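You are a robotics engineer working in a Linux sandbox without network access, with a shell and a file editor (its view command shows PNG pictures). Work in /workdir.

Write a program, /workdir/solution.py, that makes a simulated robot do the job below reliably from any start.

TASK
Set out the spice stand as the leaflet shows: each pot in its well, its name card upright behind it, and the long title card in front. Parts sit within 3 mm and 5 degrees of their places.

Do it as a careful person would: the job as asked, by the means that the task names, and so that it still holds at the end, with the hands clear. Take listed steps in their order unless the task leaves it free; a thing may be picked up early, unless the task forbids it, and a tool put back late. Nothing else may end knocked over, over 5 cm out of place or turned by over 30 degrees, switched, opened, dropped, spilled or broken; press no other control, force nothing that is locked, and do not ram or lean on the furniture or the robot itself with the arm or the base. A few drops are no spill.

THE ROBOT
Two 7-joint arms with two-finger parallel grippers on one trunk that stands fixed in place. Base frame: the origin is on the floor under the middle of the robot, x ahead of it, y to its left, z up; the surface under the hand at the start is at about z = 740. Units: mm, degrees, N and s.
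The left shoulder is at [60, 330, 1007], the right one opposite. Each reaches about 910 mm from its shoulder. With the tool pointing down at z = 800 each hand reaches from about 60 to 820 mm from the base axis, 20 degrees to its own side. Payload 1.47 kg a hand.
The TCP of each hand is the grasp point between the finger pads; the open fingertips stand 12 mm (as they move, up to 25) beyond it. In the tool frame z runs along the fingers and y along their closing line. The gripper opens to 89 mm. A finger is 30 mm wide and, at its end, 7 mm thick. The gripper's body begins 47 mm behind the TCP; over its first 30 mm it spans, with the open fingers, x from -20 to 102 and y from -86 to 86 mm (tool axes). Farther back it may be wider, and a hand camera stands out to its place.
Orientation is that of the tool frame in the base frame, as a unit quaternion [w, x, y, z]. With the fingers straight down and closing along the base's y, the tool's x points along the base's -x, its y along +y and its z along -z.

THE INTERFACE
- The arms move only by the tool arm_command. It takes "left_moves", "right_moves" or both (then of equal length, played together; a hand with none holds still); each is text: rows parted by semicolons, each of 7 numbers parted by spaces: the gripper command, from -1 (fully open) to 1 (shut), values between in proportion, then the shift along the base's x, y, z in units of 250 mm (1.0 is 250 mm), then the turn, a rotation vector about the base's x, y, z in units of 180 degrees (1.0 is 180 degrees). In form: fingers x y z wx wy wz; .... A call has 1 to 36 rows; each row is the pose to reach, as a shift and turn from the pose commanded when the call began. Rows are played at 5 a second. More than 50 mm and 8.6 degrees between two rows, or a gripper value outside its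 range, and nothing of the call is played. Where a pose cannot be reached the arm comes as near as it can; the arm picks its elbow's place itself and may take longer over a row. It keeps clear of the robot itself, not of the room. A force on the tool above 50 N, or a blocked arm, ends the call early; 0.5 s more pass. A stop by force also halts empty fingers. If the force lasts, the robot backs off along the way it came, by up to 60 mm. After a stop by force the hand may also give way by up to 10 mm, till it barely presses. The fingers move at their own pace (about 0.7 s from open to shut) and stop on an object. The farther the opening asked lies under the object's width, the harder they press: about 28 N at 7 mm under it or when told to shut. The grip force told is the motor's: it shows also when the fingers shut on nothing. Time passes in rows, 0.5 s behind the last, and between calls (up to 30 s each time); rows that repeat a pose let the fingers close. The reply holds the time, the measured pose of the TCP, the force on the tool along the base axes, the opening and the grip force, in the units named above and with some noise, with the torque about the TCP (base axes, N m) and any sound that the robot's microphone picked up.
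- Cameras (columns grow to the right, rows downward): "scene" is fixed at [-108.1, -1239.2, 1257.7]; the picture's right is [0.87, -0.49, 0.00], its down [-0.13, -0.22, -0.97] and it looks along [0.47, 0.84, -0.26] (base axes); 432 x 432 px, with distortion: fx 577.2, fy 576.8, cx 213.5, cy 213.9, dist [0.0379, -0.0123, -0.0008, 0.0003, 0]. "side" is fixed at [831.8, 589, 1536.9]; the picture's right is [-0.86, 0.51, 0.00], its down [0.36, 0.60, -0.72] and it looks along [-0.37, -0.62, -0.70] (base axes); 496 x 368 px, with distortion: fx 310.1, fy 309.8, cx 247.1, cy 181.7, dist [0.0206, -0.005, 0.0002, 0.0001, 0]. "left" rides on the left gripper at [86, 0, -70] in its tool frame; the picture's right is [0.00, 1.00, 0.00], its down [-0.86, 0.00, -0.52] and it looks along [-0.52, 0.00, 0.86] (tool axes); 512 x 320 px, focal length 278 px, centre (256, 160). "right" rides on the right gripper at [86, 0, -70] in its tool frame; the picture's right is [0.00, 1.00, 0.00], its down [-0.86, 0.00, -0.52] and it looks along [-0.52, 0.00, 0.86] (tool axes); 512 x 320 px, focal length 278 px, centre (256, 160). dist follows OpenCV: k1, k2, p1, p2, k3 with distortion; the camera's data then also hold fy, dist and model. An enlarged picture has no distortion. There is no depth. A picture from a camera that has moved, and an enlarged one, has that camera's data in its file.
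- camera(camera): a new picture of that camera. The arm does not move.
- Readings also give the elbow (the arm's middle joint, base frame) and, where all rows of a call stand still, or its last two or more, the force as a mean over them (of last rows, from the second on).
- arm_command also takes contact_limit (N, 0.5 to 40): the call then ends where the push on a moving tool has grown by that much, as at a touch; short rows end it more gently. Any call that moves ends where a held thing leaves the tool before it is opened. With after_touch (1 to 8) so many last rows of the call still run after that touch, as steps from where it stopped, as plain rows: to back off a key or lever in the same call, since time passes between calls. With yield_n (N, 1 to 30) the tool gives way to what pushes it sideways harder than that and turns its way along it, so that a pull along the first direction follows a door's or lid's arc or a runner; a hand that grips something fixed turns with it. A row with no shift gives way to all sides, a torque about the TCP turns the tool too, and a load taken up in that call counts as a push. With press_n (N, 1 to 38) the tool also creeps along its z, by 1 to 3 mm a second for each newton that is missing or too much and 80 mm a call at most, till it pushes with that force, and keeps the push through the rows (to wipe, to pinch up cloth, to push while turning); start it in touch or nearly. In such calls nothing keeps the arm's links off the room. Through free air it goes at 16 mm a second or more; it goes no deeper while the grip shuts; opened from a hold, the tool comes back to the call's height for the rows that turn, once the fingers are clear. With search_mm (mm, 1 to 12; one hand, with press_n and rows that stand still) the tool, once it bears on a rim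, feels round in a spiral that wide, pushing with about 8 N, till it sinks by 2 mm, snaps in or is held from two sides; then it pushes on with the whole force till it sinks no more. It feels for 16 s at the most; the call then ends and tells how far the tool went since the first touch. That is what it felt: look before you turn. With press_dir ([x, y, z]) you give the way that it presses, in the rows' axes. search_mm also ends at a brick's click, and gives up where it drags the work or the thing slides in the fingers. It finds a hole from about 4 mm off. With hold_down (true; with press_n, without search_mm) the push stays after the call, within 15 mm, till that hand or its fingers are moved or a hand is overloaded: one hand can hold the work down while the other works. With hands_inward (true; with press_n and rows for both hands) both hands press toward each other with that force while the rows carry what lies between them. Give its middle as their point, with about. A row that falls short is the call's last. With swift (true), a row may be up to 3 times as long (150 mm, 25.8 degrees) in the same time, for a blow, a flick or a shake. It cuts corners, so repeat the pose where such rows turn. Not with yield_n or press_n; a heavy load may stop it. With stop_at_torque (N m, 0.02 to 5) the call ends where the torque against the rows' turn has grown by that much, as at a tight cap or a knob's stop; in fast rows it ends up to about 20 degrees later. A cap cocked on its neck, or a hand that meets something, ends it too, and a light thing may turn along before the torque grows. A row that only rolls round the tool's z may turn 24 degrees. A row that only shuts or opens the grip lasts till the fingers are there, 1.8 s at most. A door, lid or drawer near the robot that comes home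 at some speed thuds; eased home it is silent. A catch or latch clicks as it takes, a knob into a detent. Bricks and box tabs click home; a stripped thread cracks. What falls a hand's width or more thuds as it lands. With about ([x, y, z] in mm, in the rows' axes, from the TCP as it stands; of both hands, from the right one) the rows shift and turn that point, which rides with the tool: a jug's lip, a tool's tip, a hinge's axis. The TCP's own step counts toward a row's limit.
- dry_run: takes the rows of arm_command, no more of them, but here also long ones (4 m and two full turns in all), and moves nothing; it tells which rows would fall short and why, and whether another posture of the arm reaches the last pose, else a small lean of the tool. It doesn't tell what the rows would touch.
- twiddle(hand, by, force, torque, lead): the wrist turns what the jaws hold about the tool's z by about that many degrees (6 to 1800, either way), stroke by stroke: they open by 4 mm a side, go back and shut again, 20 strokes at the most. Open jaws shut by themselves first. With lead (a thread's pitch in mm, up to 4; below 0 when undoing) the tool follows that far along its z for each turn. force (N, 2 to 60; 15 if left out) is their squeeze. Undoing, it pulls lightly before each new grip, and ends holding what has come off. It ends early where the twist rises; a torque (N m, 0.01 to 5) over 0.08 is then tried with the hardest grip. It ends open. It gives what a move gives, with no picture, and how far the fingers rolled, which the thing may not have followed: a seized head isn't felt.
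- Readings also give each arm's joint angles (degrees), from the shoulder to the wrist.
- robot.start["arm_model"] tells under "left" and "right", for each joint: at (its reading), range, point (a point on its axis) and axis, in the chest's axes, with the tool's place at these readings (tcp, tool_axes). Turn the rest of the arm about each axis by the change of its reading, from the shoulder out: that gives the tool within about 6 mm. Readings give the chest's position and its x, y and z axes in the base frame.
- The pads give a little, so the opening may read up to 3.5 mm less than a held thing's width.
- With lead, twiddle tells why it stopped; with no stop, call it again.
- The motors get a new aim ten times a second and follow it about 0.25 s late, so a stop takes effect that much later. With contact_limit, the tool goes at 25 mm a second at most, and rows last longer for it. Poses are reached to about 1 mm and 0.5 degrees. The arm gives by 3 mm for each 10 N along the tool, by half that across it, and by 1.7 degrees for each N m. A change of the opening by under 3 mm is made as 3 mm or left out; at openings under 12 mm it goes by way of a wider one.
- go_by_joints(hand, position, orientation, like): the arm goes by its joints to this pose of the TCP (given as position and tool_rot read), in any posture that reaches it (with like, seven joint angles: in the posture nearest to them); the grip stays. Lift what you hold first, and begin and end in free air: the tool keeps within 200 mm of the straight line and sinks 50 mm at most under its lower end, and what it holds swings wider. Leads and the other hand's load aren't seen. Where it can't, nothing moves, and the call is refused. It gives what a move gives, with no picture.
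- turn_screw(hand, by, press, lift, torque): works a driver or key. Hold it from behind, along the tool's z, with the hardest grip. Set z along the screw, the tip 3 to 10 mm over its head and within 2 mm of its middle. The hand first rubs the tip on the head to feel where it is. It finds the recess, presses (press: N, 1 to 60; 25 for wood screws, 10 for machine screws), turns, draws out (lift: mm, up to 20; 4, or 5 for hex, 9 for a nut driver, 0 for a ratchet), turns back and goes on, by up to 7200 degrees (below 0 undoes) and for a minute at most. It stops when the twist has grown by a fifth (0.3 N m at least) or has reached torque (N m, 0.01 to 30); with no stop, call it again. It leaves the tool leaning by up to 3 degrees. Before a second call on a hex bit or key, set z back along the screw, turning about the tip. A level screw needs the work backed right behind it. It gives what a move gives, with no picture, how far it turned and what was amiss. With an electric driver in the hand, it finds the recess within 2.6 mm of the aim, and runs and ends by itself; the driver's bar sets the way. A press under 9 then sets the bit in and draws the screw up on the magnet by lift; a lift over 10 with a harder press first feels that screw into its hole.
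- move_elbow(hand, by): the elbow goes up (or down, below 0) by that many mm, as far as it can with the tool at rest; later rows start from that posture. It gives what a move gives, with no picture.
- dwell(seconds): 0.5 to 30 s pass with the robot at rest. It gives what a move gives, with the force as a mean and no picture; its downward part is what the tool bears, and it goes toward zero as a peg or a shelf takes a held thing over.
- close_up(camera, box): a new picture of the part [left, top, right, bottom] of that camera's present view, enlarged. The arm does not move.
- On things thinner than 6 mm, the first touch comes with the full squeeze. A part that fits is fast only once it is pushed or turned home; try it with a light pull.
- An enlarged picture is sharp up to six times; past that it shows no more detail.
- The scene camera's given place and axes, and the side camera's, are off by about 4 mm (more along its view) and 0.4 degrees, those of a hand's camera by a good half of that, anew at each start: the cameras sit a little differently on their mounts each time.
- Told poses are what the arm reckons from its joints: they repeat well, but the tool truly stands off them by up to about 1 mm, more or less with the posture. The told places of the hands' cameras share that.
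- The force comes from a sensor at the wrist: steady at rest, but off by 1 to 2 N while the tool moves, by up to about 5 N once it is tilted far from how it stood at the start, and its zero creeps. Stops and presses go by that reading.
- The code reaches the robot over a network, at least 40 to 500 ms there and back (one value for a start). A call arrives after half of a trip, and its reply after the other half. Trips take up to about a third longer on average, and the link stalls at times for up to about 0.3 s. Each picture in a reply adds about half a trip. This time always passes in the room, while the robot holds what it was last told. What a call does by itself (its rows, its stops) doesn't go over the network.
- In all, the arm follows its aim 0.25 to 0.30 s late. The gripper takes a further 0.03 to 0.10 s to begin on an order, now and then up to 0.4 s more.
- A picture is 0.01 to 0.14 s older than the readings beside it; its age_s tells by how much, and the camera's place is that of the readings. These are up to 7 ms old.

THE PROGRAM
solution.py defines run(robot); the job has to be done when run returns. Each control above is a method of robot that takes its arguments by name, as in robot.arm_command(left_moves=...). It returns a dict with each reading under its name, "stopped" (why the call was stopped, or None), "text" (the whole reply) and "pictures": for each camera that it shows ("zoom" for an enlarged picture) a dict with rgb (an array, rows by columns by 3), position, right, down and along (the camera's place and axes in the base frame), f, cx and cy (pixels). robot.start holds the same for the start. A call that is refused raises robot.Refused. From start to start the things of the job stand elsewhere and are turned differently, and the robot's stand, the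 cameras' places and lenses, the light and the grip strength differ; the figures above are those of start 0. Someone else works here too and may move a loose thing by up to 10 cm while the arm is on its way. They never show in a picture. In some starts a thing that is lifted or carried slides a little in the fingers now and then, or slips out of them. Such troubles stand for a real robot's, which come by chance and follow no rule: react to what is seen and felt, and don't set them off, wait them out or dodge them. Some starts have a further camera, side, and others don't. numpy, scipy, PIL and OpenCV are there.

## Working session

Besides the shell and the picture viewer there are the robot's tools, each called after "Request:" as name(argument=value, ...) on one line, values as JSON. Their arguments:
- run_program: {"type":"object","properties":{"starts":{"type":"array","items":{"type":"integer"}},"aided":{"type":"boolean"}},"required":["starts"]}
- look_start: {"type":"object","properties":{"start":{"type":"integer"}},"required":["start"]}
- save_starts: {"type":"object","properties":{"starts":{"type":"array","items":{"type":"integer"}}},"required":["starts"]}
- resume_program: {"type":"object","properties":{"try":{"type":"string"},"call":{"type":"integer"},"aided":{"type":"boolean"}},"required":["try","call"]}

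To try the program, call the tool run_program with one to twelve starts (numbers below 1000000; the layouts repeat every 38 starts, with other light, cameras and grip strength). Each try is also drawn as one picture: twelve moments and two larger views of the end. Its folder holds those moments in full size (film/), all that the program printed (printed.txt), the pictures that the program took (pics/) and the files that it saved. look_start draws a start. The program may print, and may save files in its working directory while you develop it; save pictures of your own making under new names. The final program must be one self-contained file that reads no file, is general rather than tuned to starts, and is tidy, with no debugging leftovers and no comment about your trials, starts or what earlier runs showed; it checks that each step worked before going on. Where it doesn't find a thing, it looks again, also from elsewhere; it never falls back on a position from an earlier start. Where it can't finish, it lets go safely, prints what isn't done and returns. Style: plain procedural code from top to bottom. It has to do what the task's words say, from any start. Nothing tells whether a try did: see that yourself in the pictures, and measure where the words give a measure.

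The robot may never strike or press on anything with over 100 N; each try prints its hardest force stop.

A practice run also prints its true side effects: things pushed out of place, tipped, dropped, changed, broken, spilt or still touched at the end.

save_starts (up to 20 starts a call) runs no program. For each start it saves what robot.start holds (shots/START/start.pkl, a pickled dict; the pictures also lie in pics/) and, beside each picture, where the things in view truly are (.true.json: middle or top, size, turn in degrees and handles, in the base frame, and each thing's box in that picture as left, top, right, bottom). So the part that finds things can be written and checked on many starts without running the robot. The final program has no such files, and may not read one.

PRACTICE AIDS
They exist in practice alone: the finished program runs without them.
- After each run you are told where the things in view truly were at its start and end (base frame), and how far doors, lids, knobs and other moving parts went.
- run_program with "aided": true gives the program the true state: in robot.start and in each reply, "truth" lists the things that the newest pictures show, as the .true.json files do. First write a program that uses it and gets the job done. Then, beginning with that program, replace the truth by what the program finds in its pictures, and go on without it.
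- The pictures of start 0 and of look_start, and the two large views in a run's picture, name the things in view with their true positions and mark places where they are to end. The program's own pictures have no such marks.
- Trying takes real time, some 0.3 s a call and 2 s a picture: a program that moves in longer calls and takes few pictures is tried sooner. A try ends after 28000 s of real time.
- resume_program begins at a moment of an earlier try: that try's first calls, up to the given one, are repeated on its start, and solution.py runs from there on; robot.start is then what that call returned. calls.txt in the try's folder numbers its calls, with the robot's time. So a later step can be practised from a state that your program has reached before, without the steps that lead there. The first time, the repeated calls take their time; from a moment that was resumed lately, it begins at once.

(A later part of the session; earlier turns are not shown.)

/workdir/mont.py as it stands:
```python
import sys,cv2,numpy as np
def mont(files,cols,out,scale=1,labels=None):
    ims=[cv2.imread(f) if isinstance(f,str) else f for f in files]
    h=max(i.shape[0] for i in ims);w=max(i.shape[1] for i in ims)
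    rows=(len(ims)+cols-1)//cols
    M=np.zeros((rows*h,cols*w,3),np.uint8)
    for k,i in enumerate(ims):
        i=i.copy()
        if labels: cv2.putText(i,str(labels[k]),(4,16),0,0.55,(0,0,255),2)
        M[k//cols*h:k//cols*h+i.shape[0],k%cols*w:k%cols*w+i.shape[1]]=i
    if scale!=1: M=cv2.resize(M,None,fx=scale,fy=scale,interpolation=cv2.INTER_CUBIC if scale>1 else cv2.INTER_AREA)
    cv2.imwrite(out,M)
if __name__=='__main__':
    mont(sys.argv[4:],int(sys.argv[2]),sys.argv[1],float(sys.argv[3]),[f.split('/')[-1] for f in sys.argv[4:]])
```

```bash
cd /workdir && sed -n 1,400p src/e_work.py
```

```text
# ----------------------------------------------------------------- planning

HOVER = DEPTH + SAG + 3  # how far above its seat a part is measured
LEEWAY = 38  # how far from its place the stand may be left
OPEN_SIDE = -700  # where the table's front edge is clear of the robot's own stand
HAND_SKIN = {opening: skin(hand_boxes(opening)) for opening in (14, 60, 70)}


def in_seat(name, pose):
    """Whether a part at this pose is down in its place."""
    return norm((pose - POSE["stand"] @ SEAT[name])[:3, 3]) < 3 and abs(pose[2, 0]) < np.sin(np.radians(3))


def seated(name):
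    return CARRIER.get(name) == "stand" and in_seat(name, POSE[name])


def approach_opening(name):
    return 60 if name in POTS else 14


def grips(name):
    """The hand's possible poses in a part's frame, each with a cost."""
    if name in POTS:
        return [(at(z=POT_HEIGHT - 8, ry=-tilt) @ DOWN @ at(z=-12), abs(tilt - 5) / 4) for tilt in (0, 5, 10, 15)]
    length, height = CARD_SIZE[name]
    choices = []
    for x, flip, tilt in itertools.product((0, -37, 37) if length > 100 else (0,), (0, 180), range(-40, 41, 5)):
        overlap = 0.5 - 15 * np.sin(np.radians(abs(tilt))) if length > 100 else 13
        grip = at(x, 0, height - overlap, rz=flip) @ at(ry=tilt) @ DOWN @ at(z=-12)
        choices.append((grip, (tilt / 12) ** 2 * (5 if length > 100 else 1) + abs(x) / 10))
    return choices


def pose_cost(name, pose, lift, obstacles=None):
    """A cost for the hand's pose at a part: for strain on the arm and, with obstacles, for lack of room."""
    hand = hand_for(name)
    total = strain(hand, pose) + strain(hand, raised(pose, lift))
    total += abs(roll(hand, pose) - (70 if hand == "left" else 270)) / 40
    if obstacles and total < 300:
        gap = clearance(placed(pose, HAND_SKIN[approach_opening(name)]), obstacles)
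        total += max(0, 6 - gap) ** 2 / 2 + 30 * max(0, 0.5 - gap)
    return total


def plan_seat(name, stand, grip, obstacles=None):
    """The cheapest way to seat a part held by this grip: the cost, and its seat in the stand's frame."""
    seats = [SEAT[name] @ at(rz=turn) for turn in (range(0, 360, 10) if name in POTS else [0])]
    options = [(pose_cost(name, stand @ seat @ grip, HOVER, obstacles), seat) for seat in seats]
    return min(options, key=lambda option: option[0])


def plan_take(name, stand, obstacles=None):
    """The cheapest way to take a part so that it can be seated.

    Returns the cost, how the part turns from upright as it is gripped, and the hand's pose in its frame then.
    """
    if name in POTS:
        turns = [(at(rz=turn), 0) for turn in range(0, 360, 10)]
    else:
        turns = [(at(rx=lean), 6 * lean ** 2) for lean in (0, -1, 1, -2, 2)]
    upright, options = stood_up(POSE[name]), []
    for grip, price in grips(name):
        price += plan_seat(name, stand, grip, obstacles)[0]
        options += [(price + extra + pose_cost(name, upright @ turn @ grip, DEPTH, obstacles), turn, grip)
                    for turn, extra in turns]
    return min(options, key=lambda option: option[0])


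def near_face():
    """The stand's side that faces the robot: a pose on it, with x pointing at the stand's weight."""
    faces = [POSE["stand"] @ at(y=15, rz=turn) @ at(x=-depth)
             for turn, depth in ((0, 111), (90, 111), (180, 111), (270, 81))]
    return max(faces, key=lambda face: face[0, 0])


def plan_pull():
    """How far to draw the stand toward the robot so that all its places are in easy reach."""
    stand, inward = POSE["stand"], -near_face()[:3, 0]
    points, obstacles = placed(stand, skin(BOXES["stand"])), things("stand")
    waiting, options = [name for name in STEPS if name not in LOST and not seated(name)], []
    for distance in (0, 20, LEEWAY + 2, 60, 75, 90, 105, 120):
        shifts = [distance * at(rz=turn)[:3, :3] @ inward for turn in (0, -6, 6, -12, 12)]
        rooms = [min(clearance(points + k * shift, obstacles) for k in (0.25, 0.5, 0.75, 1)) for shift in shifts]
        shift, gap = max(zip(shifts, rooms), key=lambda option: min(option[1], 6))
        cost = sum(plan_take(name, at(*shift) @ stand)[0] for name in waiting)
        options.append((cost + (distance > 0) * (15 + distance / 3 + 10 * max(0, 3 - gap))
                        + 30 * (distance > LEEWAY + 2), shift))
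    return min(options, key=lambda option: option[0])[1]


def watch_pose(name):
    """Where the left hand sees a card's slot nearly face on, clear of the right arm."""
    seat = POSE["stand"] @ SEAT[name]
    target = placed(seat, (0, 0, HOVER))
    arm = np.linspace(SHOULDER["right"][:2], target[:2], 40)
    options = []
    for side, turn in itertools.product((90, -90), range(-45, 46, 5)):
        bearing = heading(seat[:, 0]) + side + turn
        if not -115 < (bearing + 180) % 360 - 180 < 0:
            continue
        pose = viewpoint("left", target, bearing, 56, 310)
        room = norm(arm - placed(pose, (0, 0, -247))[:2], axis=1).min()
        options.append((strain("left", pose) + abs(turn) / 2 + max(0, 200 - room) / 2, pose))
    return min(options, key=lambda option: option[0])[1]


def cheapest(hand, name, opening, choices):
    """Of these priced poses of a hand at a pot, the cost and the pose of the one with most ease and room."""
    obstacles, options = things(name) + [TABLE_TOP], []
    for price, pose in choices:
        cost = price + strain(hand, pose) + strain(hand, raised(pose, 40)) + 20 * (1 + pose[2, 2])
        cost += max(0, slack(hand, pose) - 230) / 4
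        gap = -20
        if pose[2, 2] < -0.49 and cost < 500:
            gap = min(clearance(placed(backed(pose, by), HAND_SKIN[opening]), obstacles) for by in (0, 35))
        options.append((cost + max(0, 5 - gap) ** 2 + 40 * max(0, 1 - gap), pose))
    return min(options, key=lambda option: option[0])


def free_spot(hand, name):
    """A clear place on the table near a pot, in easy reach of this hand and the left one."""
    obstacles, options = things(name), []
    for x, y in itertools.product(range(340, 700, 30), range(-90, 421, 30)):
        spot = at(x, POSE["stand"][1, 3] + y, TABLE)
        reach = max(abs(norm((spot[:3, 3] - SHOULDER[arm])[:2]) - 550) for arm in (hand, "left"))
        room = min(70, clearance(spot[:3, 3], obstacles))
        options.append((reach / 3 + norm((spot - POSE[name])[:2, 3]) / 30 - room, spot))
    return min(options, key=lambda option: option[0])[1]


def plan_put_down(hand, name, spot, grip, opening):
    """The cost and the hand's pose to put a pot down as near upright as can be; grip is taken from its middle."""
    choices = []
    for angle, price in ((0, 0), (15, 4), (30, 10), (90, 70), (120, 85)):
        for lean, turn in itertools.product({angle, -angle}, range(0, 360, 30)):
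            height = np.abs(at(ry=lean)[2, :3]) @ (POT_RADIUS, 0, POT_HEIGHT / 2)
            choices.append((price, spot @ at(rz=turn) @ at(z=height, ry=lean) @ grip))
    return cheapest(hand, name, opening, choices)


def plan_righting(hand, name, pose, opening):
    """The cost and the hand's poses to take a pot at this pose, and to put it down on the free table."""
    by_wall = [at(ry=angle) @ DOWN @ at(z=-15) for angle in range(0, 360, 15)]
    by_ends = [at(ry=90) @ DOWN @ at(z=-15, rz=flip) for flip in (90, -90)]
    spot, options = free_spot(hand, name), []
    for grip in by_wall + by_ends:
        choices = [(0, pose @ MIDDLE[name] @ at(rz=spin) @ grip) for spin in range(0, 360, 15)]
        cost, taking = cheapest(hand, name, opening, choices)
        extra, putting = plan_put_down(hand, name, spot, grip, opening)
        options.append((cost + extra, taking, putting))
    return min(options, key=lambda option: option[0])


def straddle(x, y, z, bearing, opening):
    """The hand's pose with its fingertips on either side of a point, along this bearing."""
    return at(x, y, z, rz=bearing - 90) @ DOWN @ at(z=-fingertip(opening))


def stroke_cost(start, end):
    return strain("right", start) + strain("right", end) + abs(roll("right", start) - roll("right", end)) / 10


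def straddles(name, obstacles):
    """The openings and poses with which the fingers stand loosely on either side of a lying card."""
    card, (x, y, z) = placed(POSE[name], skin(BOXES[name])), (POSE[name] @ MIDDLE[name])[:3, 3]
    level_side = min(POSE[name][:3, 0], POSE[name][:3, 2], key=lambda side: abs(side[2]))
    for bearing in heading(level_side) + np.arange(0, 360, 90):
        opening = np.ptp(card @ at(rz=bearing)[:3, 0]) + 6
        points = skin(hand_boxes(opening))
        for height in np.arange(TABLE, max(z, TABLE + 1), 3):
            pose = straddle(x, y, height, bearing, opening)
            if opening < 80 and clearance(placed(raised(pose, 2), points), obstacles) > 0:
                yield opening, pose
                break


def plan_slide(name, target):
    """A stroke that turns a lying card and slides it toward the target, or aside of what bars the way.

    Returns the opening, and the hand's poses at the start, after the turn and at the end.
    """
    off_limits, half = block((190, 1200), (-140, 300), (0, 8))  # other people's things lie beyond the rack
    obstacles, options = things(name) + [(POSE["rack"] @ off_limits, half)], []
    for opening, start in straddles(name, things(name)):
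        points = np.vstack([skin(hand_boxes(opening), 15), placed(inv(start) @ POSE[name], skin(BOXES[name]))])
        aimed = (heading(placed(inv(start), target)) + 180) % 180 - 90
        for turn, sense in itertools.product((aimed, 0, -8, 8, -16, 16, -30, 30, -45, 45), (1, -1)):
            turned = start @ at(rz=turn)
            gap = min(clearance(placed(start @ at(z=-3, rz=k * turn), points), obstacles) for k in (0.3, 0.65, 1))
            for length in range(10, 320, 10):
                end = turned @ at(y=sense * length)
                gap = min(gap, clearance(placed(raised(end, 3), points), obstacles))
                if gap < -7 or end[0, 3] < target[0] - 10:
                    break
                ahead = [(x, end[1, 3], TABLE + 4) for x in np.arange(end[0, 3], target[0] - 30, -15)]
                barred = (28 - gaps(ahead, obstacles)).clip(0).sum()
                cost = norm(end[:2, 3] - target[:2]) + 3 * barred + 8 * max(0, 1 - gap) ** 2
                options.append((cost + stroke_cost(start, end), opening, start, turned, end))
    if not options:
        raise Trouble("there is no room to slide the %s" % name)
    return min(options, key=lambda option: option[0])[1:]


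def overhang(name):
    """How far a card is to jut out over the table's edge: enough to grip, too little to tip."""
    return 0.37 * CARD_SIZE[name][1]


def plan_last_slide(name):
    """The stroke that turns a card's top toward the robot and slides it out over the table's edge."""
    (x, y, _), height = (POSE[name] @ MIDDLE[name])[:3, 3], CARD_SIZE[name][1]
    opening, options = height + 6, []
    for flip in (0, 180):
        start = straddle(x, y, TABLE, heading(POSE[name][:, 2]) + flip, opening)
        turned = straddle(x, y, TABLE, 180 + flip, opening)
        end = at(ROBOT["edge"] - overhang(name) + height - opening / 2 - x) @ turned
        options.append((stroke_cost(start, end), opening, start, turned, end))
    return min(options, key=lambda option: option[0])[1:]


def plan_edge_grip(name):
    """The pose of a card that juts out over the table's edge, and the level hand's pose to take it."""
    (x, y, _), options = (POSE[name] @ MIDDLE[name])[:3, 3], []
    lying = at(x, y, TABLE + CARD_THICKNESS / 2, rz=heading(POSE[name][:, 2])) @ at(ry=90) @ inv(MIDDLE[name])
    for face, (grip, price) in itertools.product((90, -90), grips(name)):
        card = lying @ at(rz=face)
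        corners = placed(card @ grip, [(side, 0, fingertip(0)) for side in (-15, 15)])
        pose = at(min(0, ROBOT["edge"] - 2.5 - corners[:, 0].max())) @ card @ grip
        cost = 3 * price + strain("right", pose) + abs(roll("right", pose) - 180)
        options.append((cost + plan_seat(name, POSE["stand"], inv(card) @ pose, things(name))[0], card, pose))
    return min(options, key=lambda option: option[0])[1:]


# ----------------------------------------------------------------- the work

def lower(hand, goal, step=3, limit=4):
    """Go down by feel; returns how far above the goal the hand came to rest."""
    move(hand, goal, step=step, still=2, limit=limit)
    return tool(hand)[2, 3] - goal[2, 3]


def rise(hand, by):
    move(hand, eased(hand, raised(AIM[hand], by)), step=15, still=3)


def view_of(name, hand):
    """A new view of the stand or the rack, in which it has been measured again."""
    view = take_view(hand)
    if not follow(view, name):
        raise Trouble("the %s is not where it was" % name)
    return view


def draw_stand_near():
    """Take the stand by the wall between two empty wells and draw it within easy reach."""
    filled = [SEAT[name][:2, 3] for name in load("stand") if name in POTS]
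    walls = [(x, y, z) for _, y, z in WELLS[::3] for x in (-37, 37)
             if all(norm(well - (x, y)) > 40 for well in filled)]
    hands = [hand for hand in SHOULDER if not load(hand)]
    shift, options = plan_pull(), []
    if not walls or not shift.any():
        return
    for hand, (x, y, z), flip, tilt in itertools.product(hands, walls, (90, 270), (0, 6, 12)):
        grip = at(x, y, z - 9 + tilt / 4, rz=flip) @ at(ry=-tilt) @ DOWN @ at(z=-fingertip(42))
        pose = POSE["stand"] @ grip
        gap = clearance(placed(pose, skin(hand_boxes(42)[-3:])), things())
        cost = strain(hand, pose) + strain(hand, at(*shift) @ pose)
        options.append((cost + tilt / 2 + z / 5 + max(0, 10 - gap) ** 2, hand, grip))
    _, hand, grip = min(options, key=lambda option: option[0])
    park(other(hand))
    travel(hand, eased(hand, raised(POSE["stand"] @ grip, 60)), 44)
    view_of("stand", hand)
    goal = at(*shift) @ POSE["stand"]
    if lower(hand, POSE["stand"] @ grip) < 3:
        set_fingers(hand, 20)
        if width(hand) > 24:
            before = tool(hand)
            move(hand, goal @ grip, step=5, still=3, limit=25)
            note("stand", at(*(tool(hand) - before)[:2, 3]) @ POSE["stand"])
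        set_fingers(hand, 44)
    rise(hand, 60)
    view_of("stand", hand)
    if norm((POSE["stand"] - goal)[:2, 3]) > 15:
        raise Trouble("the stand did not come along")


def push_stand_back():
    """Ease the stand back toward where it was drawn from, with two fingertips on its near face."""
    way, face = (ROBOT["home"] - POSE["stand"])[:3, 3], near_face()
    if norm(way) < LEEWAY + 6 or way @ face[:3, 0] < norm(way) / 2:
        return
    shift = at(*way * (1 - (LEEWAY - 8) / norm(way)))
    pose = face @ at(z=12, ry=-16) @ DOWN @ at(15, 0, -fingertip(75))
    hand = min(SHOULDER, key=lambda hand: strain(hand, pose) + strain(hand, shift @ pose))
    grip, away = inv(POSE["stand"]) @ pose, at(*-18 * face[:3, 0])
    park(other(hand))
    travel(hand, raised(away @ pose, 110), 75)
    view_of("stand", hand)
    before = POSE["stand"]
    move(hand, raised(away @ before @ grip, 50), step=20, still=0)
    if lower(hand, away @ before @ grip, 5) < 3:
        move(hand, at(*-8 * face[:3, 0]) @ before @ grip, step=3, still=0, limit=25)
        move(hand, shift @ before @ grip, step=1, still=3, limit=25)
        note("stand", at(*(tool(hand) - before @ grip)[:2, 3]) @ before)
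    move(hand, away @ AIM[hand], step=3, still=0)
    rise(hand, 110)
    view_of("stand", hand)
    if norm((ROBOT["home"] - POSE["stand"])[:3, 3]) > LEEWAY + 6:
        raise Trouble("the stand did not slide back")


def look_again(name):
    """Find a part anew, with all that stands about it."""
    if name in CARDS:
        find_cards(POSE["rack"][:2, 3])
    elif name in find_pots(POSE[name][:2, 3]):
        lose(name)
        raise Trouble("the %s was not found" % name)


def still_there(view, name):
    """Look at a part from above before taking it; returns whether all is where it was."""
    before = dict(POSE)
    if name in CARDS:
        seen = follow(view, CARRIER[name])
    else:
        found = spot_pots(view, POSE[name], [pot for pot in POTS if pot not in CARRIER], 120)
        POSE.update(found)
        seen = name in found
    if not seen:
        look_again(name)
    elif name in CARDS:
        slot = stood_up(POSE[name])
        pose, quality = fit_in_slot(view, name, slot)
        POSE[name] = pose if quality > SURE and leans(pose) else slot
    return seen and all(norm((POSE[thing] - pose)[:3, 3]) < 6 for thing, pose in before.items())


def grasp(hand, name, pose, aside=(0, 0, 0)):
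    """Go down to a part, grip it and lift it a little; returns whether the hand has it.

    The hand comes down aside of the pose where a card leans, and stands it up before gripping.
    """
    opening, entry = OPENING[hand], at(*aside) @ pose
    move(hand, eased(hand, backed(entry, 38)), step=15, still=0)
    if lower(hand, entry, 5, 6) > 3:
        return False
    if norm(aside) > 1:
        move(hand, pose, step=2, still=3, limit=6)
    set_fingers(hand, 30 if name in POTS else 0)
    if not holds(hand, name) or width(hand) > opening - 9:
        set_fingers(hand, opening)
        return False
    ROBOT["taken from"] = POSE[name] = tool(hand) @ inv(pose) @ POSE[name]
    CARRIER[name] = hand
    move(hand, raised(AIM[hand], DEPTH + 2), step=6)
    return True


def let_go(name):
    hand = CARRIER.pop(name)
    set_fingers(hand, width(hand) + (14 if name in POTS else 10.5))


def back_off(hand):
    move(hand, eased(hand, backed(AIM[hand], 45)), step=10, still=0)
    rise(hand, 50)


def put_down(hand, name, pose=None):
    """Lower a held part by feel and let it go: a pot on the free table, a card where it was taken from."""
    if name in CARDS:
        pose = ROBOT["taken from"] @ inv(POSE[name]) @ tool(hand)
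    elif pose is None:
        grip = inv(POSE[name] @ MIDDLE[name]) @ tool(hand)
        grip = at(rz=90 - heading(grip[:, 1])) @ grip
        pose = plan_put_down(hand, name, free_spot(hand, name), grip, 60)[1]
    travel(hand, eased(hand, raised(pose, HOVER)))
    lower(hand, raised(pose, -6))
    let_go(name)
    lose(name)
    back_off(hand)


def post_other_hand(name):
    """The hand that does not set this part goes out of the way or, for a card, to where it can watch."""
    if name in POTS:
        park("right")
    else:
        travel("left", watch_pose(name), FULLY_OPEN)


def take(name):
    """Pick a part up."""
    hand = hand_for(name)
    for _ in range(5):
        post_other_hand(name)
```

```bash
cd /workdir && sed -n 400,760p src/e_work.py; cat src/z_dev.py
```

```text
        post_other_hand(name)
        _, turn, grip = plan_take(name, POSE["stand"], things(name))
        travel(hand, eased(hand, raised(stood_up(POSE[name]) @ turn @ grip, 70)), approach_opening(name))
        if still_there(take_view(hand), name):
            seen, POSE[name] = POSE[name], stood_up(POSE[name]) @ turn
            if grasp(hand, name, POSE[name] @ grip, ((seen - stood_up(seen)) @ grip)[:3, 3]):
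                return
            POSE[name] = seen
            rise(hand, 70)
            look_again(name)
    raise Trouble("the %s could not be taken" % name)


def watch(name):
    """A close view of a card and the stand, from the left hand, tied to the stand's known pose."""
    view = take_view("left", placed(POSE["stand"] @ SEAT[name], (0, 0, HOVER)), 250)
    guesses = [POSE["stand"]] + sweep(view, POSE["stand"], EDGES["stand"], 8, [0])
    pose, quality = best_fit(view, "stand", guesses, (3, 3, 1.5, 0.15, 0.15, 0.4))
    if quality < SURE:
        raise Trouble("the stand is not where it was")
    view["pose"] = POSE["stand"] @ inv(pose) @ view["pose"]
    return view


def measure_held(name):
    """Measure the stand, and how the part lies in the fingers; returns whether it can be seated so."""
    hand = hand_for(name)
    view = view_of("stand", hand)
    if name in POTS:
        guess = POSE[name] @ at(rz=heading((inv(POSE[name]) @ tool(hand))[:, 1]) - 90)
        spreads = (5, 0.7, 5, 0.5, 6, 0)
        pose, quality = fit(view, name, guess, spreads, 4)
        if quality < 0.8:
            slid = [guess @ at(x, 0, z + 30, ry=turn) @ at(z=-30)
                    for x in (-7, 0, 7) for z in (-12, -6, 0, 6, 12) for turn in range(-42, 43, 14)]
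            pose, quality = best_fit(view, name, [pose] + slid, spreads)
        pose = pose @ inv(guess) @ POSE[name]
    else:
        pose, quality = fit_askew(watch(name), name, [POSE[name]], (5, 0.05, 5, 0.02, 5, 0.02))
    if quality < 0.45:
        return False
    POSE[name] = pose
    return name in CARDS or -pose[:3, 2] @ tool(hand)[:3, 2] > np.cos(np.radians(30))


def seating(name, seat, lift):
    """The hand's pose that brings the part it holds this far above its seat."""
    return raised(POSE["stand"] @ seat, lift) @ inv(POSE[name]) @ tool(hand_for(name))


def steady_card(hand, pose):
    """Stand a card on its edge: the fingers close in without gripping it, and open again."""
    move(hand, pose, opening=4.2, still=7)
    set_fingers(hand, 13)


def seat_part(name):
    """Bring the held part over its place, set it in and let go."""
    hand = hand_for(name)
    post_other_hand(name)
    _, seat = plan_seat(name, POSE["stand"], inv(POSE[name]) @ tool(hand), things(name))
    travel(hand, eased(hand, seating(name, seat, HOVER)))
    for _ in range(6):
        expected = seating(name, seat, 0)
        if not measure_held(name):
            break
        change = parts(inv(expected) @ seating(name, seat, 0))
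        if norm(change[:3]) > 6 or norm(change[3:]) > 4:
            travel(hand, eased(hand, seating(name, seat, HOVER)))
            continue
        move(hand, seating(name, seat, DEPTH + 6), step=8)
        goal = seating(name, seat, 0.3)
        short = lower(hand, goal, 2.5)
        if 3 < short < DEPTH - 4:
            short = lower(hand, goal, 1.5, 7)
        if short < 5:
            resting = tool(hand)
            let_go(name)
            POSE[name], CARRIER[name] = POSE["stand"] @ seat, "stand"
            if name in CARDS:
                steady_card(hand, resting)
            move(hand, raised(AIM[hand], 28), step=10, still=0)
            rise(hand, 40)
            return
        move(hand, eased(hand, raised(AIM[hand], HOVER - short)), step=8, still=3)
    if name in POTS:
        put_down(hand, name)
    raise Trouble("the %s could not be seated as it lay in the fingers" % name)


def how_it_sits(view, name):
    """What a view from above shows of a part in its place: "right", "leaning" or "unseen"."""
    pose, quality = (fit_in_well if name in POTS else fit_in_slot)(view, name, POSE["stand"] @ SEAT[name])
    if quality < 0.5 or not in_seat(name, pose):
        return "unseen"
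    POSE[name] = pose
    return "leaning" if name in CARDS and leans(pose) else "right"


def straighten(name):
    """Reach over the top of a card that leans in its slot, and stand it up."""
    seat, (length, height) = POSE["stand"] @ SEAT[name], CARD_SIZE[name]
    overlap, opening = (13, 14) if name == "title card" else (7, 20)
    foot = seat @ at(y=0.8 * np.sign(parts(inv(seat) @ POSE[name])[3]))
    points, places, options = skin(hand_boxes(opening)), (-37, 37) if length > 100 else (0,), []
    for hand, x, flip, tilt in itertools.product(SHOULDER, places, (0, 180), range(-50, 51, 10)):
        pose = foot @ at(x, 0, height - overlap + 15 * np.sin(np.radians(abs(tilt))), rz=flip) @ at(ry=tilt)
        pose = pose @ DOWN @ at(z=-fingertip(opening))
        gap = clearance(placed(pose, points), things(name))
        cost = strain(hand, pose) + strain(hand, raised(pose, 20))
        options.append((cost + (tilt / 12) ** 2 + max(0, 3 - gap) ** 2 + 8 * (hand == "left"), hand, pose))
    _, hand, pose = min(options, key=lambda option: option[0])
    park(other(hand))
    travel(hand, eased(hand, raised(pose, 40)), opening)
    pose = inv(POSE["stand"]) @ pose
    view_of("stand", hand)
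    pose = POSE["stand"] @ pose
    move(hand, raised(pose, overlap + 4), step=10, still=0)
    if lower(hand, pose, 3, 3) < 3:
        steady_card(hand, pose)
    move(hand, raised(AIM[hand], 18), step=10, still=0)
    rise(hand, 35)


def look_at(name, target, distance, turn=0, slant=27):
    """A slanting view of a point of the stand or the rack, across its slots."""
    options = []
    for hand, side in itertools.product(SHOULDER, (90, -90)):
        pose = viewpoint(hand, placed(POSE[name], target), heading(POSE[name][:, 0]) + side + turn, slant, distance)
        cost = strain(hand, pose) + norm((pose - tool(hand))[:3, 3]) / 40 + max(0, slack(hand, pose) - 330)
        options.append((cost + 100 * bool(load(hand)), hand, pose))
    _, hand, pose = min(options, key=lambda option: option[0])
    park(other(hand))
    travel(hand, pose, FULLY_OPEN)
    return view_of(name, hand)


def check_part(name, just_set):
    """Look closely at a part in its place and mend what is amiss; returns whether it sat right."""
    state = how_it_sits(view_of("stand", hand_for(name)), name) if just_set else "unseen"
    for distance, turn, slant in ((220, 20, 27), (220, -35, 27), (250, 0, 45)):
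        if state == "unseen":
            state = how_it_sits(look_at("stand", placed(SEAT[name], (0, 0, 35)), distance, turn, slant), name)
    if state == "leaning":
        straighten(name)
    if state == "unseen":
        lose(name)
    return state == "right"


def right_pot(name):
    """Pick a fallen pot up and put it on the free table: upright if there is room to, else as it lies."""
    centre, options = (POSE[name] @ MIDDLE[name])[:3, 3], []
    hand = nearer_hand(centre)
    for price, pose, opening in ((0, POSE[name], 60), (150, at(*centre) @ inv(MIDDLE[name]), 70)):
        cost, taking, putting = plan_righting(hand, name, pose, opening)
        options.append((price + cost, taking, putting, opening))
    cost, taking, putting, opening = min(options, key=lambda option: option[0])
    if cost > 800:
        raise Trouble("the %s lies out of reach" % name)
    park(other(hand))
    travel(hand, eased(hand, backed(taking, 55)), opening)
    if grasp(hand, name, taking):
        put_down(hand, name, putting)
    else:
        back_off(hand)


def recover_pot(name):
    """Find a pot that has gone missing, and bring it to where it can be taken again."""
    for _ in range(6):
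        if name in CARRIER:
            withdraw(CARRIER[name])
        lose(name)
        pose = POSE[name] = find_fallen(name)
        upright = pose[2, 2] > 0.99
        if upright and norm((pose - POSE["stand"] @ SEAT[name])[:3, 3]) < 5:
            POSE[name], CARRIER[name] = POSE["stand"] @ SEAT[name], "stand"
            return
        if upright and abs(pose[2, 3] - floor_under(pose)) < 5:
            POSE[name] = at(*pose[:2, 3], floor_under(pose))
            return
        right_pot(name)
    raise Trouble("the %s could not be stood up" % name)


def find_in_slot(name):
    """Look for a card in its own slot or a free one of the rack, straight or askew; returns whether it is there."""
    find_cards(POSE["rack"][:2, 3])
    slots = [("stand", SEAT[name])]
    for (x, y, _), shape in zip(RACK_SLOTS, CARDS):
        filled = any(norm(placed(POSE["rack"], (x, y, BOARD)) - POSE[card][:3, 3]) < 20 for card in load("rack"))
        if CARD_SIZE[shape] == CARD_SIZE[name] and not filled:
            slots.append(("rack", at(x, y, BOARD)))
    slots.sort(key=lambda entry: norm((POSE[entry[0]] @ entry[1] - LOST[name])[:2, 3]))
    for (carrier, slot), turn in itertools.product(slots[:2], (15, -25)):
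        view = look_at(carrier, placed(slot, (0, 0, 35)), 260, turn, 48)
        guesses = [POSE[carrier] @ slot @ at(rx=lean) for lean in (0, -6, 6, -12, 12)]
        pose, quality = fit_askew(view, name, guesses, (5, 0.5, 5, 2, 5, 1))
        depth = placed(inv(guesses[0]) @ pose, skin(BOXES[name]))[:, 2].min()
        if quality > SURE and -4 < depth < DEPTH and has_colour(view, name, pose):
            POSE[name], CARRIER[name] = pose, carrier
            return True
    return False


def feel_table_edge():
    """Find the table's front edge with the side of the fingers."""
    pose = straddle(130, OPEN_SIDE, TABLE - 10, 90, 14)
    park("left")
    travel("right", raised(pose, 60), 14)
    touched = lower("right", pose, 5) < 3 and move("right", at(250) @ pose, step=2.5, limit=3)
    edge = tool("right")[0, 3] + 15
    move("right", at(-10, 0, 5) @ AIM["right"], step=5, still=0)
    rise("right", 70)
    if not touched:
        raise Trouble("the table's edge was not felt")
    ROBOT["edge"] = edge


def slide_card(name, opening, start, turned, end):
    """Slide a lying card along between the fingers, which bear lightly on the table and do not squeeze it."""
    park("left")
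    travel("right", eased("right", raised(start, 50)), opening)
    short = lower("right", raised(start, -5), 4, 3) - 5
    if short < 6:
        move("right", raised(turned, short), raised(end, short), step=12, still=2, press=2)
        POSE[name] = tool("right") @ inv(raised(start, short)) @ POSE[name]
    lose(name)
    rise("right", 70)


def take_off_edge(name):
    """Take a card that juts out over the table's edge by its faces; returns whether the hand has it."""
    POSE[name], pose = plan_edge_grip(name)
    before, above = at(-35) @ pose, at(-35, 0, 130) @ pose
    travel("right", above, 14)
    if lower("right", before, 5) < 3 and not move("right", pose, step=3, still=2, limit=3):
        set_fingers("right", 0)
    if CARD_THICKNESS / 2 < width("right") < 5:
        CARRIER[name] = "right"
        move("right", raised(pose, 25), above, step=10)
    else:
        set_fingers("right", 14)
        move("right", before, above, step=10)
    park("right")
    return name in CARRIER


def recover_card(name):
    """Find a card that has gone missing. Unless it stands in a slot, slide it to the table's edge and take it."""
    if LOST[name][2, 2] > 0.7 and find_in_slot(name):
        return
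    for _ in range(14):
        POSE[name] = find_fallen(name)
        if "edge" not in ROBOT:
            feel_table_edge()
        turning_place = np.array([ROBOT["edge"] + 110, OPEN_SIDE, TABLE])
        jut = ROBOT["edge"] - placed(POSE[name], (0, 0, CARD_SIZE[name][1]))[0]
        if abs(jut - overhang(name)) < 4 and POSE[name][0, 2] < -0.99:
            if take_off_edge(name):
                return
            lose(name)
        elif norm((POSE[name] @ MIDDLE[name])[:3, 3] - turning_place) < 35:
            slide_card(name, *plan_last_slide(name))
        else:
            slide_card(name, *plan_slide(name, turning_place))
    raise Trouble("the %s could not be picked up" % name)


def set_part(name):
    """Get a part into its place from wherever it is; returns whether there was anything to do."""
    for attempt in range(5):
        if name in LOST:
            (recover_pot if name in POTS else recover_card)(name)
            LOST.pop(name, None)
        to_set = not seated(name)
        if to_set:
            if name not in load(hand_for(name)):
                take(name)
            seat_part(name)
        if check_part(name, to_set):
            return to_set or attempt > 0
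    raise Trouble("the %s does not sit right" % name)


def inspect():
    """Look the whole stand over; returns the parts that are not seen to sit right."""
    view = look_at("stand", (0, 0, 60), 300)
    return [name for name in STEPS if how_it_sits(view, name) != "right"]


def regroup():
    """After any trouble: lift the hands clear, and find the stand again."""
    for hand in ("right", "left"):
        park(hand)
    if "stand" in POSE:
        find_stand("right" if load("left") else "left", POSE["stand"][:2, 3])


def persist(step, *arguments):
    """Do a step; after trouble, regroup and try again."""
    for attempt in range(5):
        try:
            if attempt:
                regroup()
                if step is set_part:
                    draw_stand_near()
            return step(*arguments)
        except (Trouble, ROBOT["robot"].Refused) as trouble:
            print("Trouble: %s." % trouble)
    raise Trouble("the trouble does not go away")


def survey():
    """Find the stand, the pots and the cards."""
    for hand in SHOULDER:
        park(hand)
    calibrate("left", (650, 20))
    x, y = POSE["stand"][:2, 3]
    if find_pots((x, y + 245)):
        raise Trouble("the pots were not all found")
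    calibrate("right", (x, y))
    find_cards((x, y - 270))


def finish():
    """Put the stand back and look it over, till there is nothing left to mend."""
    for _ in range(4):
        persist(push_stand_back)
        if not any([persist(set_part, name) for name in persist(inspect)]):
            return
    raise Trouble("the parts do not stay right")


def withdraw(hand):
    """Put down what a hand still holds, and take the hand out of the way."""
    for name in load(hand):
        put_down(hand, name)
    park(hand)


def run(robot):
    ROBOT.update(robot=robot, readings=robot.start)
    for hand in SHOULDER:
        AIM[hand], OPENING[hand], MOUNT[hand] = tool(hand), FULLY_OPEN, at()
    try:
        persist(survey)
        persist(draw_stand_near)
        for name in STEPS:
            persist(set_part, name)
        finish()
        print("The spice stand is set out.")
    except Trouble as trouble:
        print("Not finished: %s." % trouble)
        print("Not in place:", ", ".join(name for name in STEPS if not seated(name)) or "nothing")
    for hand in ("right", "left"):
        try:
            withdraw(hand)
        except (Trouble, robot.Refused) as trouble:
            print("The %s hand is not clear: %s." % (hand, trouble))


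# ======== development only
import pickle as _pk, time as _tm, traceback as _tb
np.set_printoptions(precision=2, suppress=True, linewidth=200)
_D = {"n": 0, "truth": {}}
def _wrap(fname, after=None, before=None):
    f = globals()[fname]
    def g(*a, **k):
        if before: before(*a, **k)
        r = f(*a, **k)
        if after: after(r, *a, **k)
        return r
    globals()[fname] = g
def _clock(): return "%6.1f" % ROBOT["readings"].get("clock", 0)
def _mv(r, hand, *goals, **k):
    R = ROBOT["readings"]; e = parts(inv(goals[-1]) @ tool(hand)) if goals else np.zeros(6)
    print(_clock(), "  mv", hand[0], tool(hand)[:3, 3].round(), "e", e[:3].round(1), round(norm(e[3:]), 1), "sl %d roll %d w %.1f" % (slack(hand, tool(hand)), roll(hand, tool(hand)), width(hand)),
          "F", np.round(R[hand + "_wrist_force"], 0), "j", np.round(R[hand + "_joint angles"][:3]).astype(int), R["stopped"] or "", "SOUND " + R["text"][-200:] if "thud" in R["text"] or "click" in R["text"] else "")
_wrap("move", _mv)
_wrap("park", lambda r, h: print(_clock(), "  park", h, tool(h)[:3, 3].round(), np.round(ROBOT["readings"][h + "_joint angles"]), ROBOT["readings"]["stopped"] or ""))
_make = make_view
def make_view(picture, hand, hands):
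    v = _make(picture, hand, hands); _D["n"] += 1; v["n"] = _D["n"]
    d = {k: picture[k] for k in ("position", "right", "down", "along", "f", "cx", "cy")}
    d["png"] = cv2.imencode(".png", np.array(picture["rgb"])[:, :, ::-1])[1]
    _pk.dump(dict(picture=d, hand=hand, hands=hands, POSE=dict(POSE), MOUNT=dict(MOUNT), CARRIER=dict(CARRIER), tools={h: tool(h) for h in SHOULDER}), open("v%03d.pkl" % v["n"], "wb"))
    return v
def _bf(r, view, name, *a, **k):
  import sys
  if a[1][0] != 12 and sys._getframe(2).f_code.co_name != "fit_in_well" and sys._getframe(3).f_code.co_name != "find_cards" or name == "rack": print(_clock(), "  fit v%d" % view["n"], name, parts(r[0]).round(1), "q %.2f" % r[1])
_wrap("best_fit", _bf)
def _f(r, view, name, guess, *a, **k):
    import sys
    if sys._getframe(2).f_code.co_name in ("still_there", "measure_held", "fit_in_well", "take"):
        print(_clock(), "  fit v%d" % view["n"], name, "d", parts(inv(guess) @ r[0]).round(1), "q %.2f" % r[1])
_wrap("fit", _f)
_wrap("calibrate", lambda r, h, *a: print(_clock(), "MOUNT", h, parts(MOUNT[h])))
_wrap("plan_pull", lambda r: print(_clock(), "PULL", r))
_wrap("find_pots", lambda r, *a: print(_clock(), "POTS missing", r, {n[:4]: POSE[n][:3, 3].round().tolist() for n in POTS if n in POSE}, "pot board" in POSE))
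_wrap("set_part", None, lambda n, *a: print(_clock(), "PART", n))
def _tr(name):
    t = ROBOT["readings"].get("truth", []); t = t["things"] if isinstance(t, dict) else t
    name = {"title card": "long title card"}.get(name, name.replace(" card", " name card"))
    return next(("TRUE tilt %s" % x["tilt"] for x in t if x["name"] == name), "")
_wrap("how_it_sits", lambda r, v, n: print(_clock(), "SITS v%d" % v["n"], n, r, parts(inv(POSE["stand"] @ SEAT[n]) @ POSE[n]).round(1) if n in POSE else "", _tr(n)))
_wrap("inspect", lambda r: print(_clock(), "INSPECT", r))
_wrap("straighten", None, lambda n: print(_clock(), "STRAIGHTEN", n))
_wrap("regroup", None, lambda: print(_clock(), "REGROUP", ROBOT["readings"]["stopped"], "lost", {k: v[:3, 3].round() for k, v in LOST.items()}, ROBOT["readings"]["text"].split("right_elbow")[1].split("chest position")[0][25:].replace("\n", " ")))
def _tt(name):
    t = ROBOT["readings"].get("truth", []); t = t["things"] if isinstance(t, dict) else t
    name = {"title card": "long title card"}.get(name, name.replace(" card", " name card"))
    return next(("TRUE %s %s" % (x["centre"], x["tilt"]) for x in t if x["name"] == name), "")
def _pt(P, n): return "%s tilt %d top %d" % ((P @ MIDDLE[n])[:3, 3].round(), np.degrees(np.arccos(P[2, 2].clip(-1, 1))), heading(P[:, 2]))
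_wrap("fit_tumbled", lambda r, v, n, c: print(_clock(), "TUMBLED v%d" % v["n"], n, _pt(r[0], n), "q %.2f" % r[1], has_colour(v, n, r[0]), _tt(n)))
_wrap("plan_righting", lambda r, h, n, p, o: print(_clock(), "RIGHTING", h, o, "cost %d" % r[0], "take", r[1][:3, 3].round(), r[1][:3, 2], "put", r[2][:3, 3].round(), r[2][:3, 2]))
_mh = measure_held
def measure_held(name, *a):
    b = POSE[name]; r = _mh(name, *a); print(_clock(), "HELD", name, parts(inv(b) @ POSE[name])); return r
_wrap("lower", lambda r, *a, **k: print(_clock(), "  lower short %.1f" % r))
def _verdict():
    t = {}
    for c in ("scene", "right", "left"):
        r = ROBOT["robot"].camera(camera=c).get("truth")
        if r is None: return ""
        t.update({x["name"]: x for x in (r["things"] if isinstance(r, dict) else r)})
    t = {**_D["truth"], **t}
    if "spice stand" not in t: return "no stand"
    S = at(*t["spice stand"]["centre"][:2], 740, rz=t["spice stand"]["yaw"]); bad = []; worst = 0
    for n in STEPS:
        x = t.get({"title card": "long title card"}.get(n, n.replace(" card", " name card")))
        if not x: bad.append(n + "?"); continue
        e = placed(inv(S @ SEAT[n]), x["centre"]) - (0, 0, 19 if n in POTS else CARD_SIZE[n][1] / 2); worst = max(worst, norm(e))
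        if norm(e) > 3 or x["tilt"] > 2: bad.append("%s %s tilt %s" % (n, e.round(), x["tilt"]))
    return "VERDICT %s worst %.1f" % (bad or "ok", worst)
_arm = {}
def _keep(r, hand, *a):
    ROBOT["robot"]; t = ROBOT["readings"].get("truth")
    if t is not None: _D["truth"].update({x["name"]: x for x in (t["things"] if isinstance(t, dict) else t)})
_wrap("move", lambda r, hand, *a, **k: _keep(r, hand))
_wrap("park", lambda r, hand: _keep(r, hand))
_run = run
def run(robot):
    import sys, io
    out = sys.stdout; log = open("log.txt", "w"); sys.stdout = log; t = _tm.time()
    try:
        _run(robot)
    except Exception:
        _tb.print_exc(file=log); print("EXC", _tb.format_exc().splitlines()[-1], file=log)
    finally:
        sys.stdout = out; log.close()
    L = open("log.txt").read().splitlines()
    print("real %.0f s" % (_tm.time() - t), [l.split("INSPECT")[1] for l in L if "INSPECT" in l], "straighten", sum("STRAIGHTEN" in l for l in L), [l[:90] for l in L if l.startswith(("Trouble", "Not", "EXC", "The"))], _verdict())

_wrap("plan_slide", lambda r, n, t: print(_clock(), "SLIDE", n, "op %d" % r[0], r[1][:3, 3].round(), "turn %d" % parts(inv(r[1]) @ r[2])[5], "to", r[3][:3, 3].round()))
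_wrap("plan_last_slide", lambda r, n: print(_clock(), "LASTSLIDE", n, r[1][:3, 3].round(), "turn %d" % parts(inv(r[1]) @ r[2])[5], "to", r[3][:3, 3].round()))
_wrap("feel_table_edge", lambda r: print(_clock(), "EDGE", ROBOT["edge"]))
_wrap("plan_edge_grip", lambda r, n: print(_clock(), "EDGEGRIP", r[1][:3, 3].round(), r[1][:3, 2], r[1][:3, 0]))
```

```bash
cd /workdir && cat x14.py; ls runs | tail -20; grep -v "  mv " runs/058*/log.txt | cut -c1-190 | head -120; cat dv.py
```

```text
def run(robot):
    restore(robot); ROBOT["home"]=POSE["stand"]; CARRIER.pop("salt card",None); POSE.pop("salt card",None)
    LOST["salt card"]=at(610,-203,851,rz=-95)
    set_part("salt card")
    print("done",TR("salt card"))
051_start103
051_start210
052_start210
053_start103
054_start300
054_start301
054_start302
054_start303
054_start304
054_start305
054_start306
054_start307
054_start308
054_start309
054_start310
054_start311
055_start306
056_start306
057_start306
058_start306
 221.8 PART salt card
 227.5   park left [ 560.  480. 1020.] [ -19.    8.    2.   98.   -0.   73. -121.] 
 232.5   fit v1 rack [ 614.7 -130.8  740.    -0.    -0.   -94.9] q 0.83
 236.8   park right [ 560. -482. 1020.] [ -21.    9.    5.   98.   -0.   74. -122.] 
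 242.0   fit v2 rack [ 616.5 -130.7  740.    -0.    -0.   -94.7] q 0.81
 242.0   fit v2 salt card [ 608.4 -214.4  739.3   -3.5    7.6  -94.6] q 0.71
 247.4   park left [ 562.  478. 1020.] [ -18.    9.    1.   98.   -0.   74. -121.] 
 250.9   fit v3 rack [ 615.6 -131.5  740.    -0.    -0.   -94.9] q 0.85
 250.9   fit v3 salt card [ 610.2 -182.8  742.2   -5.2    4.7  -95. ] q 0.69
 254.7   park right [ 560. -481. 1020.] [ -22.    9.    6.   98.   -1.   74. -121.] 
 259.2   fit v4 stand [579.7 115.2 740.   -0.   -0.  -90.4] q 0.91
 259.2   fit v4 salt card [665.6 212.6 762.7  27.1   8.2 -86.2] q 0.38
 261.9   park left [ 560.  480. 1020.] [ -18.    8.    2.   98.    0.   73. -122.] 
 267.1   fit v5 stand [578.9 113.6 740.   -0.   -0.  -90.5] q 0.90
 267.1   fit v5 salt card [664.9 197.2 802.6   0.   18.3 -90.6] q 0.34
 267.1   park left [ 560.  480. 1020.] [ -18.    9.    2.   98.   -0.   74. -122.] 
 271.7 TUMBLED v6 salt card [ 656. -197.  747.] tilt 105 top -82 q 0.88 True TRUE [646.0, -190.0, 760.0] 101
 271.7 TUMBLED v6 salt card [669. -67. 729.] tilt 134 top 174 q 0.89 False TRUE [646.0, -190.0, 760.0] 101
 271.7 TUMBLED v6 salt card [ 770. -110.  724.] tilt 105 top -73 q 0.96 True TRUE [646.0, -190.0, 760.0] 101
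 271.7   park left [ 560.  480. 1020.] [ -18.    9.    2.   98.   -0.   74. -122.] 
 288.0 TUMBLED v7 salt card [803. -78. 764.] tilt 127 top -161 q 0.54 True TRUE [646.0, -190.0, 760.0] 101
 298.1 TUMBLED v8 salt card [797. -72. 749.] tilt 100 top 83 q 0.61 True TRUE [646.0, -190.0, 760.0] 101
 310.7 TUMBLED v9 salt card [825. -58. 722.] tilt 67 top -102 q 0.77 True TRUE [646.0, -190.0, 760.0] 101
 310.7   park left [ 560.  480. 1020.] [ -18.    9.    2.   98.   -0.   74. -122.] 
 322.3 TUMBLED v10 salt card [654. -46. 728.] tilt 90 top 175 q 0.00 False TRUE [646.0, -190.0, 760.0] 101
 331.5 TUMBLED v11 salt card [ 656. -110.  743.] tilt 104 top 175 q 0.00 True TRUE [646.0, -190.0, 760.0] 101
 341.9 TUMBLED v12 salt card [664. -51. 736.] tilt 115 top 175 q 0.88 True TRUE [646.0, -190.0, 760.0] 101
 353.3 TUMBLED v13 salt card [657. -66. 748.] tilt 118 top 175 q 0.63 True TRUE [646.0, -190.0, 760.0] 101
 358.7 TUMBLED v14 salt card [652. -25. 723.] tilt 40 top 92 q 0.84 True TRUE [646.0, -190.0, 760.0] 101
 358.7   park left [ 560.  480. 1020.] [ -18.    9.    2.   98.   -0.   74. -122.] 
 364.8 TUMBLED v15 salt card [ 640. -188.  741.] tilt 119 top -107 q 0.86 True TRUE [646.0, -190.0, 760.0] 101
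 375.6 TUMBLED v16 salt card [ 645. -190.  761.] tilt 101 top -13 q 0.98 True TRUE [646.0, -190.0, 760.0] 101
 380.7 TUMBLED v17 salt card [ 645. -183.  770.] tilt 99 top -12 q 0.81 True TRUE [646.0, -190.0, 760.0] 101
 387.2 TUMBLED v18 salt card [ 646. -190.  760.] tilt 101 top -13 q 0.99 True TRUE [646.0, -190.0, 760.0] 101
 387.2   park left [ 560.  480. 1020.] [ -18.    9.    2.   98.   -0.   74. -122.] 
 405.9   lower short 0.4
 415.3 EDGE 196.3
 415.3 SLIDE salt card op 56 [ 646. -190.  774.] turn 0 to [ 625. -278.  774.]
 415.3   park left [ 560.  480. 1020.] [ -18.    9.    2.   98.   -0.   74. -122.] 
 432.8   lower short 5.2
 438.6   park left [ 560.  480. 1020.] [ -18.    9.    2.   98.   -0.   74. -122.] 
 449.1 TUMBLED v19 salt card [ 639. -270.  741.] tilt 90 top -4 q 0.98 True TRUE [640.0, -270.0, 741.0] 90
 454.9 TUMBLED v20 salt card [ 639. -269.  742.] tilt 90 top -4 q 0.86 True TRUE [640.0, -270.0, 741.0] 90
 454.9 SLIDE salt card op 72 [ 639. -269.  758.] turn 0 to [ 410. -251.  758.]
 454.9   park left [ 560.  480. 1020.] [ -18.    9.    2.   98.   -0.   74. -122.] 
 466.6   lower short 5.4
 474.8   park left [ 560.  480. 1020.] [ -18.    9.    2.   98.   -0.   74. -122.] 
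 481.5 TUMBLED v21 salt card [ 411. -254.  741.] tilt 90 top -4 q 0.97 True TRUE [412.0, -253.0, 741.0] 90
 487.2 TUMBLED v22 salt card [ 412. -254.  741.] tilt 90 top -4 q 0.97 True TRUE [412.0, -253.0, 741.0] 90
 487.2 SLIDE salt card op 56 [ 412. -254.  762.] turn 7 to [ 344. -556.  762.]
 487.2   park left [ 560.  480. 1020.] [ -18.    9.    2.   98.   -0.   74. -122.] 
 503.4   lower short 5.1
 514.1   park left [ 560.  480. 1020.] [ -18.    9.    2.   98.   -0.   74. -122.] 
 517.7 TUMBLED v23 salt card [ 337. -552.  741.] tilt 90 top -12 q 0.97 True TRUE [338.0, -553.0, 741.0] 90
 523.3 TUMBLED v24 salt card [ 337. -553.  741.] tilt 89 top -12 q 0.97 True TRUE [338.0, -553.0, 741.0] 90
 523.3 SLIDE salt card op 56 [ 337. -553.  762.] turn 0 to [ 306. -700.  762.]
 523.3   park left [ 560.  480. 1020.] [ -18.    9.    2.   98.   -0.   74. -122.] 
 537.8   lower short 5.2
 544.5   park left [ 560.  480. 1020.] [ -18.    9.    2.   98.   -0.   74. -122.] 
 548.7 TUMBLED v25 salt card [ 304. -697.  741.] tilt 89 top -12 q 0.98 True TRUE [305.0, -697.0, 741.0] 90
 554.3 TUMBLED v26 salt card [ 304. -697.  741.] tilt 90 top -12 q 0.97 True TRUE [305.0, -697.0, 741.0] 90
 554.3 LASTSLIDE salt card [ 304. -697.  758.] turn 167 to [ 202. -697.  758.]
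 554.3   park left [ 560.  480. 1020.] [ -18.    9.    2.   98.   -0.   74. -122.] 
 564.1   lower short 5.0
 579.1   park left [ 560.  480. 1020.] [ -18.    9.    2.   98.   -0.   74. -122.] 
 582.7 TUMBLED v27 salt card [ 203. -692.  738.] tilt 92 top 179 q 0.84 True TRUE [204.0, -694.0, 741.0] 90
 589.2 TUMBLED v28 salt card [ 202. -694.  739.] tilt 92 top -179 q 0.82 True TRUE [204.0, -694.0, 741.0] 90
 589.2 EDGEGRIP [ 166. -703.  741.] [0.76 0.66 0.  ] [ 0.66 -0.76 -0.  ]
 605.1   lower short -0.5
 626.1   park right [ 560. -480. 1020.] [  22.   12.  -43.   98.    8.   74. -128.] 
 645.6   fit v29 stand [579.5 115.7 740.   -0.   -0.  -90.5] q 0.81
 645.6   fit v30 stand [579.1 115.  740.1  -0.1   0.1 -90.4] q 0.95
 645.6   fit v30 salt card [661.1 188.1 810.1  -0.3  -0.5 -90.4] q 0.54
 645.6 HELD salt card [-1.8   0.   -7.77 -0.   -0.46  0.  ]
 650.9   fit v31 stand [579.2 115.5 740.   -0.   -0.  -90.6] q 0.85
 650.9   fit v32 stand [579.1 115.  740.1  -0.2   0.1 -90.4] q 0.94
 650.9   fit v32 salt card [661.1 188.  825.8  -1.5  -1.3 -90.3] q 0.61
 650.9 HELD salt card [ 0.76 -0.    7.21 -0.   -1.59 -0.  ]
 655.0   fit v33 stand [579.1 115.9 740.   -0.   -0.  -90.7] q 0.80
 655.0   fit v34 stand [579.1 115.  740.1  -0.2   0.1 -90.4] q 0.94
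 655.0   fit v34 salt card [660.5 188.9 810.5   0.    0.3 -90.8] q 0.50
 655.0 HELD salt card [-0.61  0.   -8.42 -0.    0.53  0.  ]
 660.4   fit v35 stand [579.2 116.  740.   -0.   -0.  -90.7] q 0.79
 660.4   fit v36 stand [579.1 115.  740.1  -0.1   0.1 -90.4] q 0.94
 660.4   fit v36 salt card [660.8 189.5 827.1   1.1   1.2 -90.8] q 0.60
 660.4 HELD salt card [-0.36  0.    8.15  0.    1.19  0.  ]
 664.6   fit v37 stand [579.4 115.8 740.   -0.   -0.  -90.6] q 0.79
 664.6   fit v38 stand [579.1 115.  740.1  -0.1   0.1 -90.4] q 0.94
 664.6   fit v38 salt card [661.3 190.2 809.9  -0.    0.1 -90.8] q 0.53
 664.6 HELD salt card [-1.05 -0.   -8.82 -0.   -0.02 -0.  ]
 670.0   fit v39 stand [578.9 115.7 740.   -0.   -0.  -90.7] q 0.81
 670.0   fit v40 stand [579.1 115.  740.1  -0.2   0.1 -90.4] q 0.94
 670.0   fit v40 salt card [660.9 188.7 823.6   1.2   1.3 -90.3] q 0.53
 670.0 HELD salt card [-0.09  0.    4.04 -0.    1.56  0.  ]
 675.9   lower short 0.8
 685.5   fit v41 stand [578.9 115.3 740.   -0.   -0.  -90.5] q 0.89
 685.5   fit v41 salt card [661.  188.4 783.   -0.3   0.4 -90.3] q 0.91
 685.5 SITS v41 salt card right [ 0.3  0.5 -0.  -0.4  0.1  0.2] TRUE tilt 0
done {'name': 'salt name card', 'centre': [661.0, 188.0, 816.0], 'size': [50.0, 2.0, 66.0], 'yaw': 90.0, 'tilt': 0, 'foot_top_z': [783.0, 849.0]}
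import pickle,glob,time,sys
for f in sorted(glob.glob('/workdir/src/[a-e]_*.py')): exec(open(f).read())
from mont import mont
np.set_printoptions(precision=2,suppress=True,linewidth=170)
def lv(run,n):
    d=pickle.load(open('/workdir/runs/%s/v%03d.pkl'%(run,n),'rb')); p=d['picture']; p['rgb']=cv2.imdecode(p['png'],1)[:,:,::-1]
    for D,k in((POSE,'POSE'),(MOUNT,'MOUNT'),(CARRIER,'CARRIER')): D.clear(); D.update(d[k])
    v=make_view(p,d['hand'],d['hands']); v['rgb']=p['rgb']; v['tools']=d['tools']; return v
def draw(v,names=(),sc=2,r=12):
    im=cv2.resize(np.ascontiguousarray(v['rgb'][:,:,::-1]),None,fx=sc,fy=sc,interpolation=cv2.INTER_CUBIC)
    for n in names:
        n,T=(n,POSE[n]) if isinstance(n,str) else n
        e=EDGES[n][in_sight(v,n,T,EDGES[n][:,:3])]
        for x,y in pixels(v,camera_pose(v),placed(T,e[:,:3])): cv2.circle(im,(int((x*sc-0.5)*16),int((y*sc-0.5)*16)),r,(0,255,0) if n in('stand','rack') else (255,0,255),-1,cv2.LINE_AA,4)
    return im
if __name__=='__main__':
    run=sys.argv[1]; sc=float(sys.argv[2]); ims=[]; ns=[int(a) for a in sys.argv[3:] if a.isdigit()]
    for n in ns:
        v=lv(run,n); ims.append(draw(v,[] if 'raw' in sys.argv else list(POSE),sc))
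    mont(ims,max(1,int(1600/512/sc)),'/workdir/v/a.png',1,ns)
```

```bash
cd /workdir && python3 dv.py 058_start306 1.0 6 15 30 32 38 40 raw
```

```text
(no output)
```

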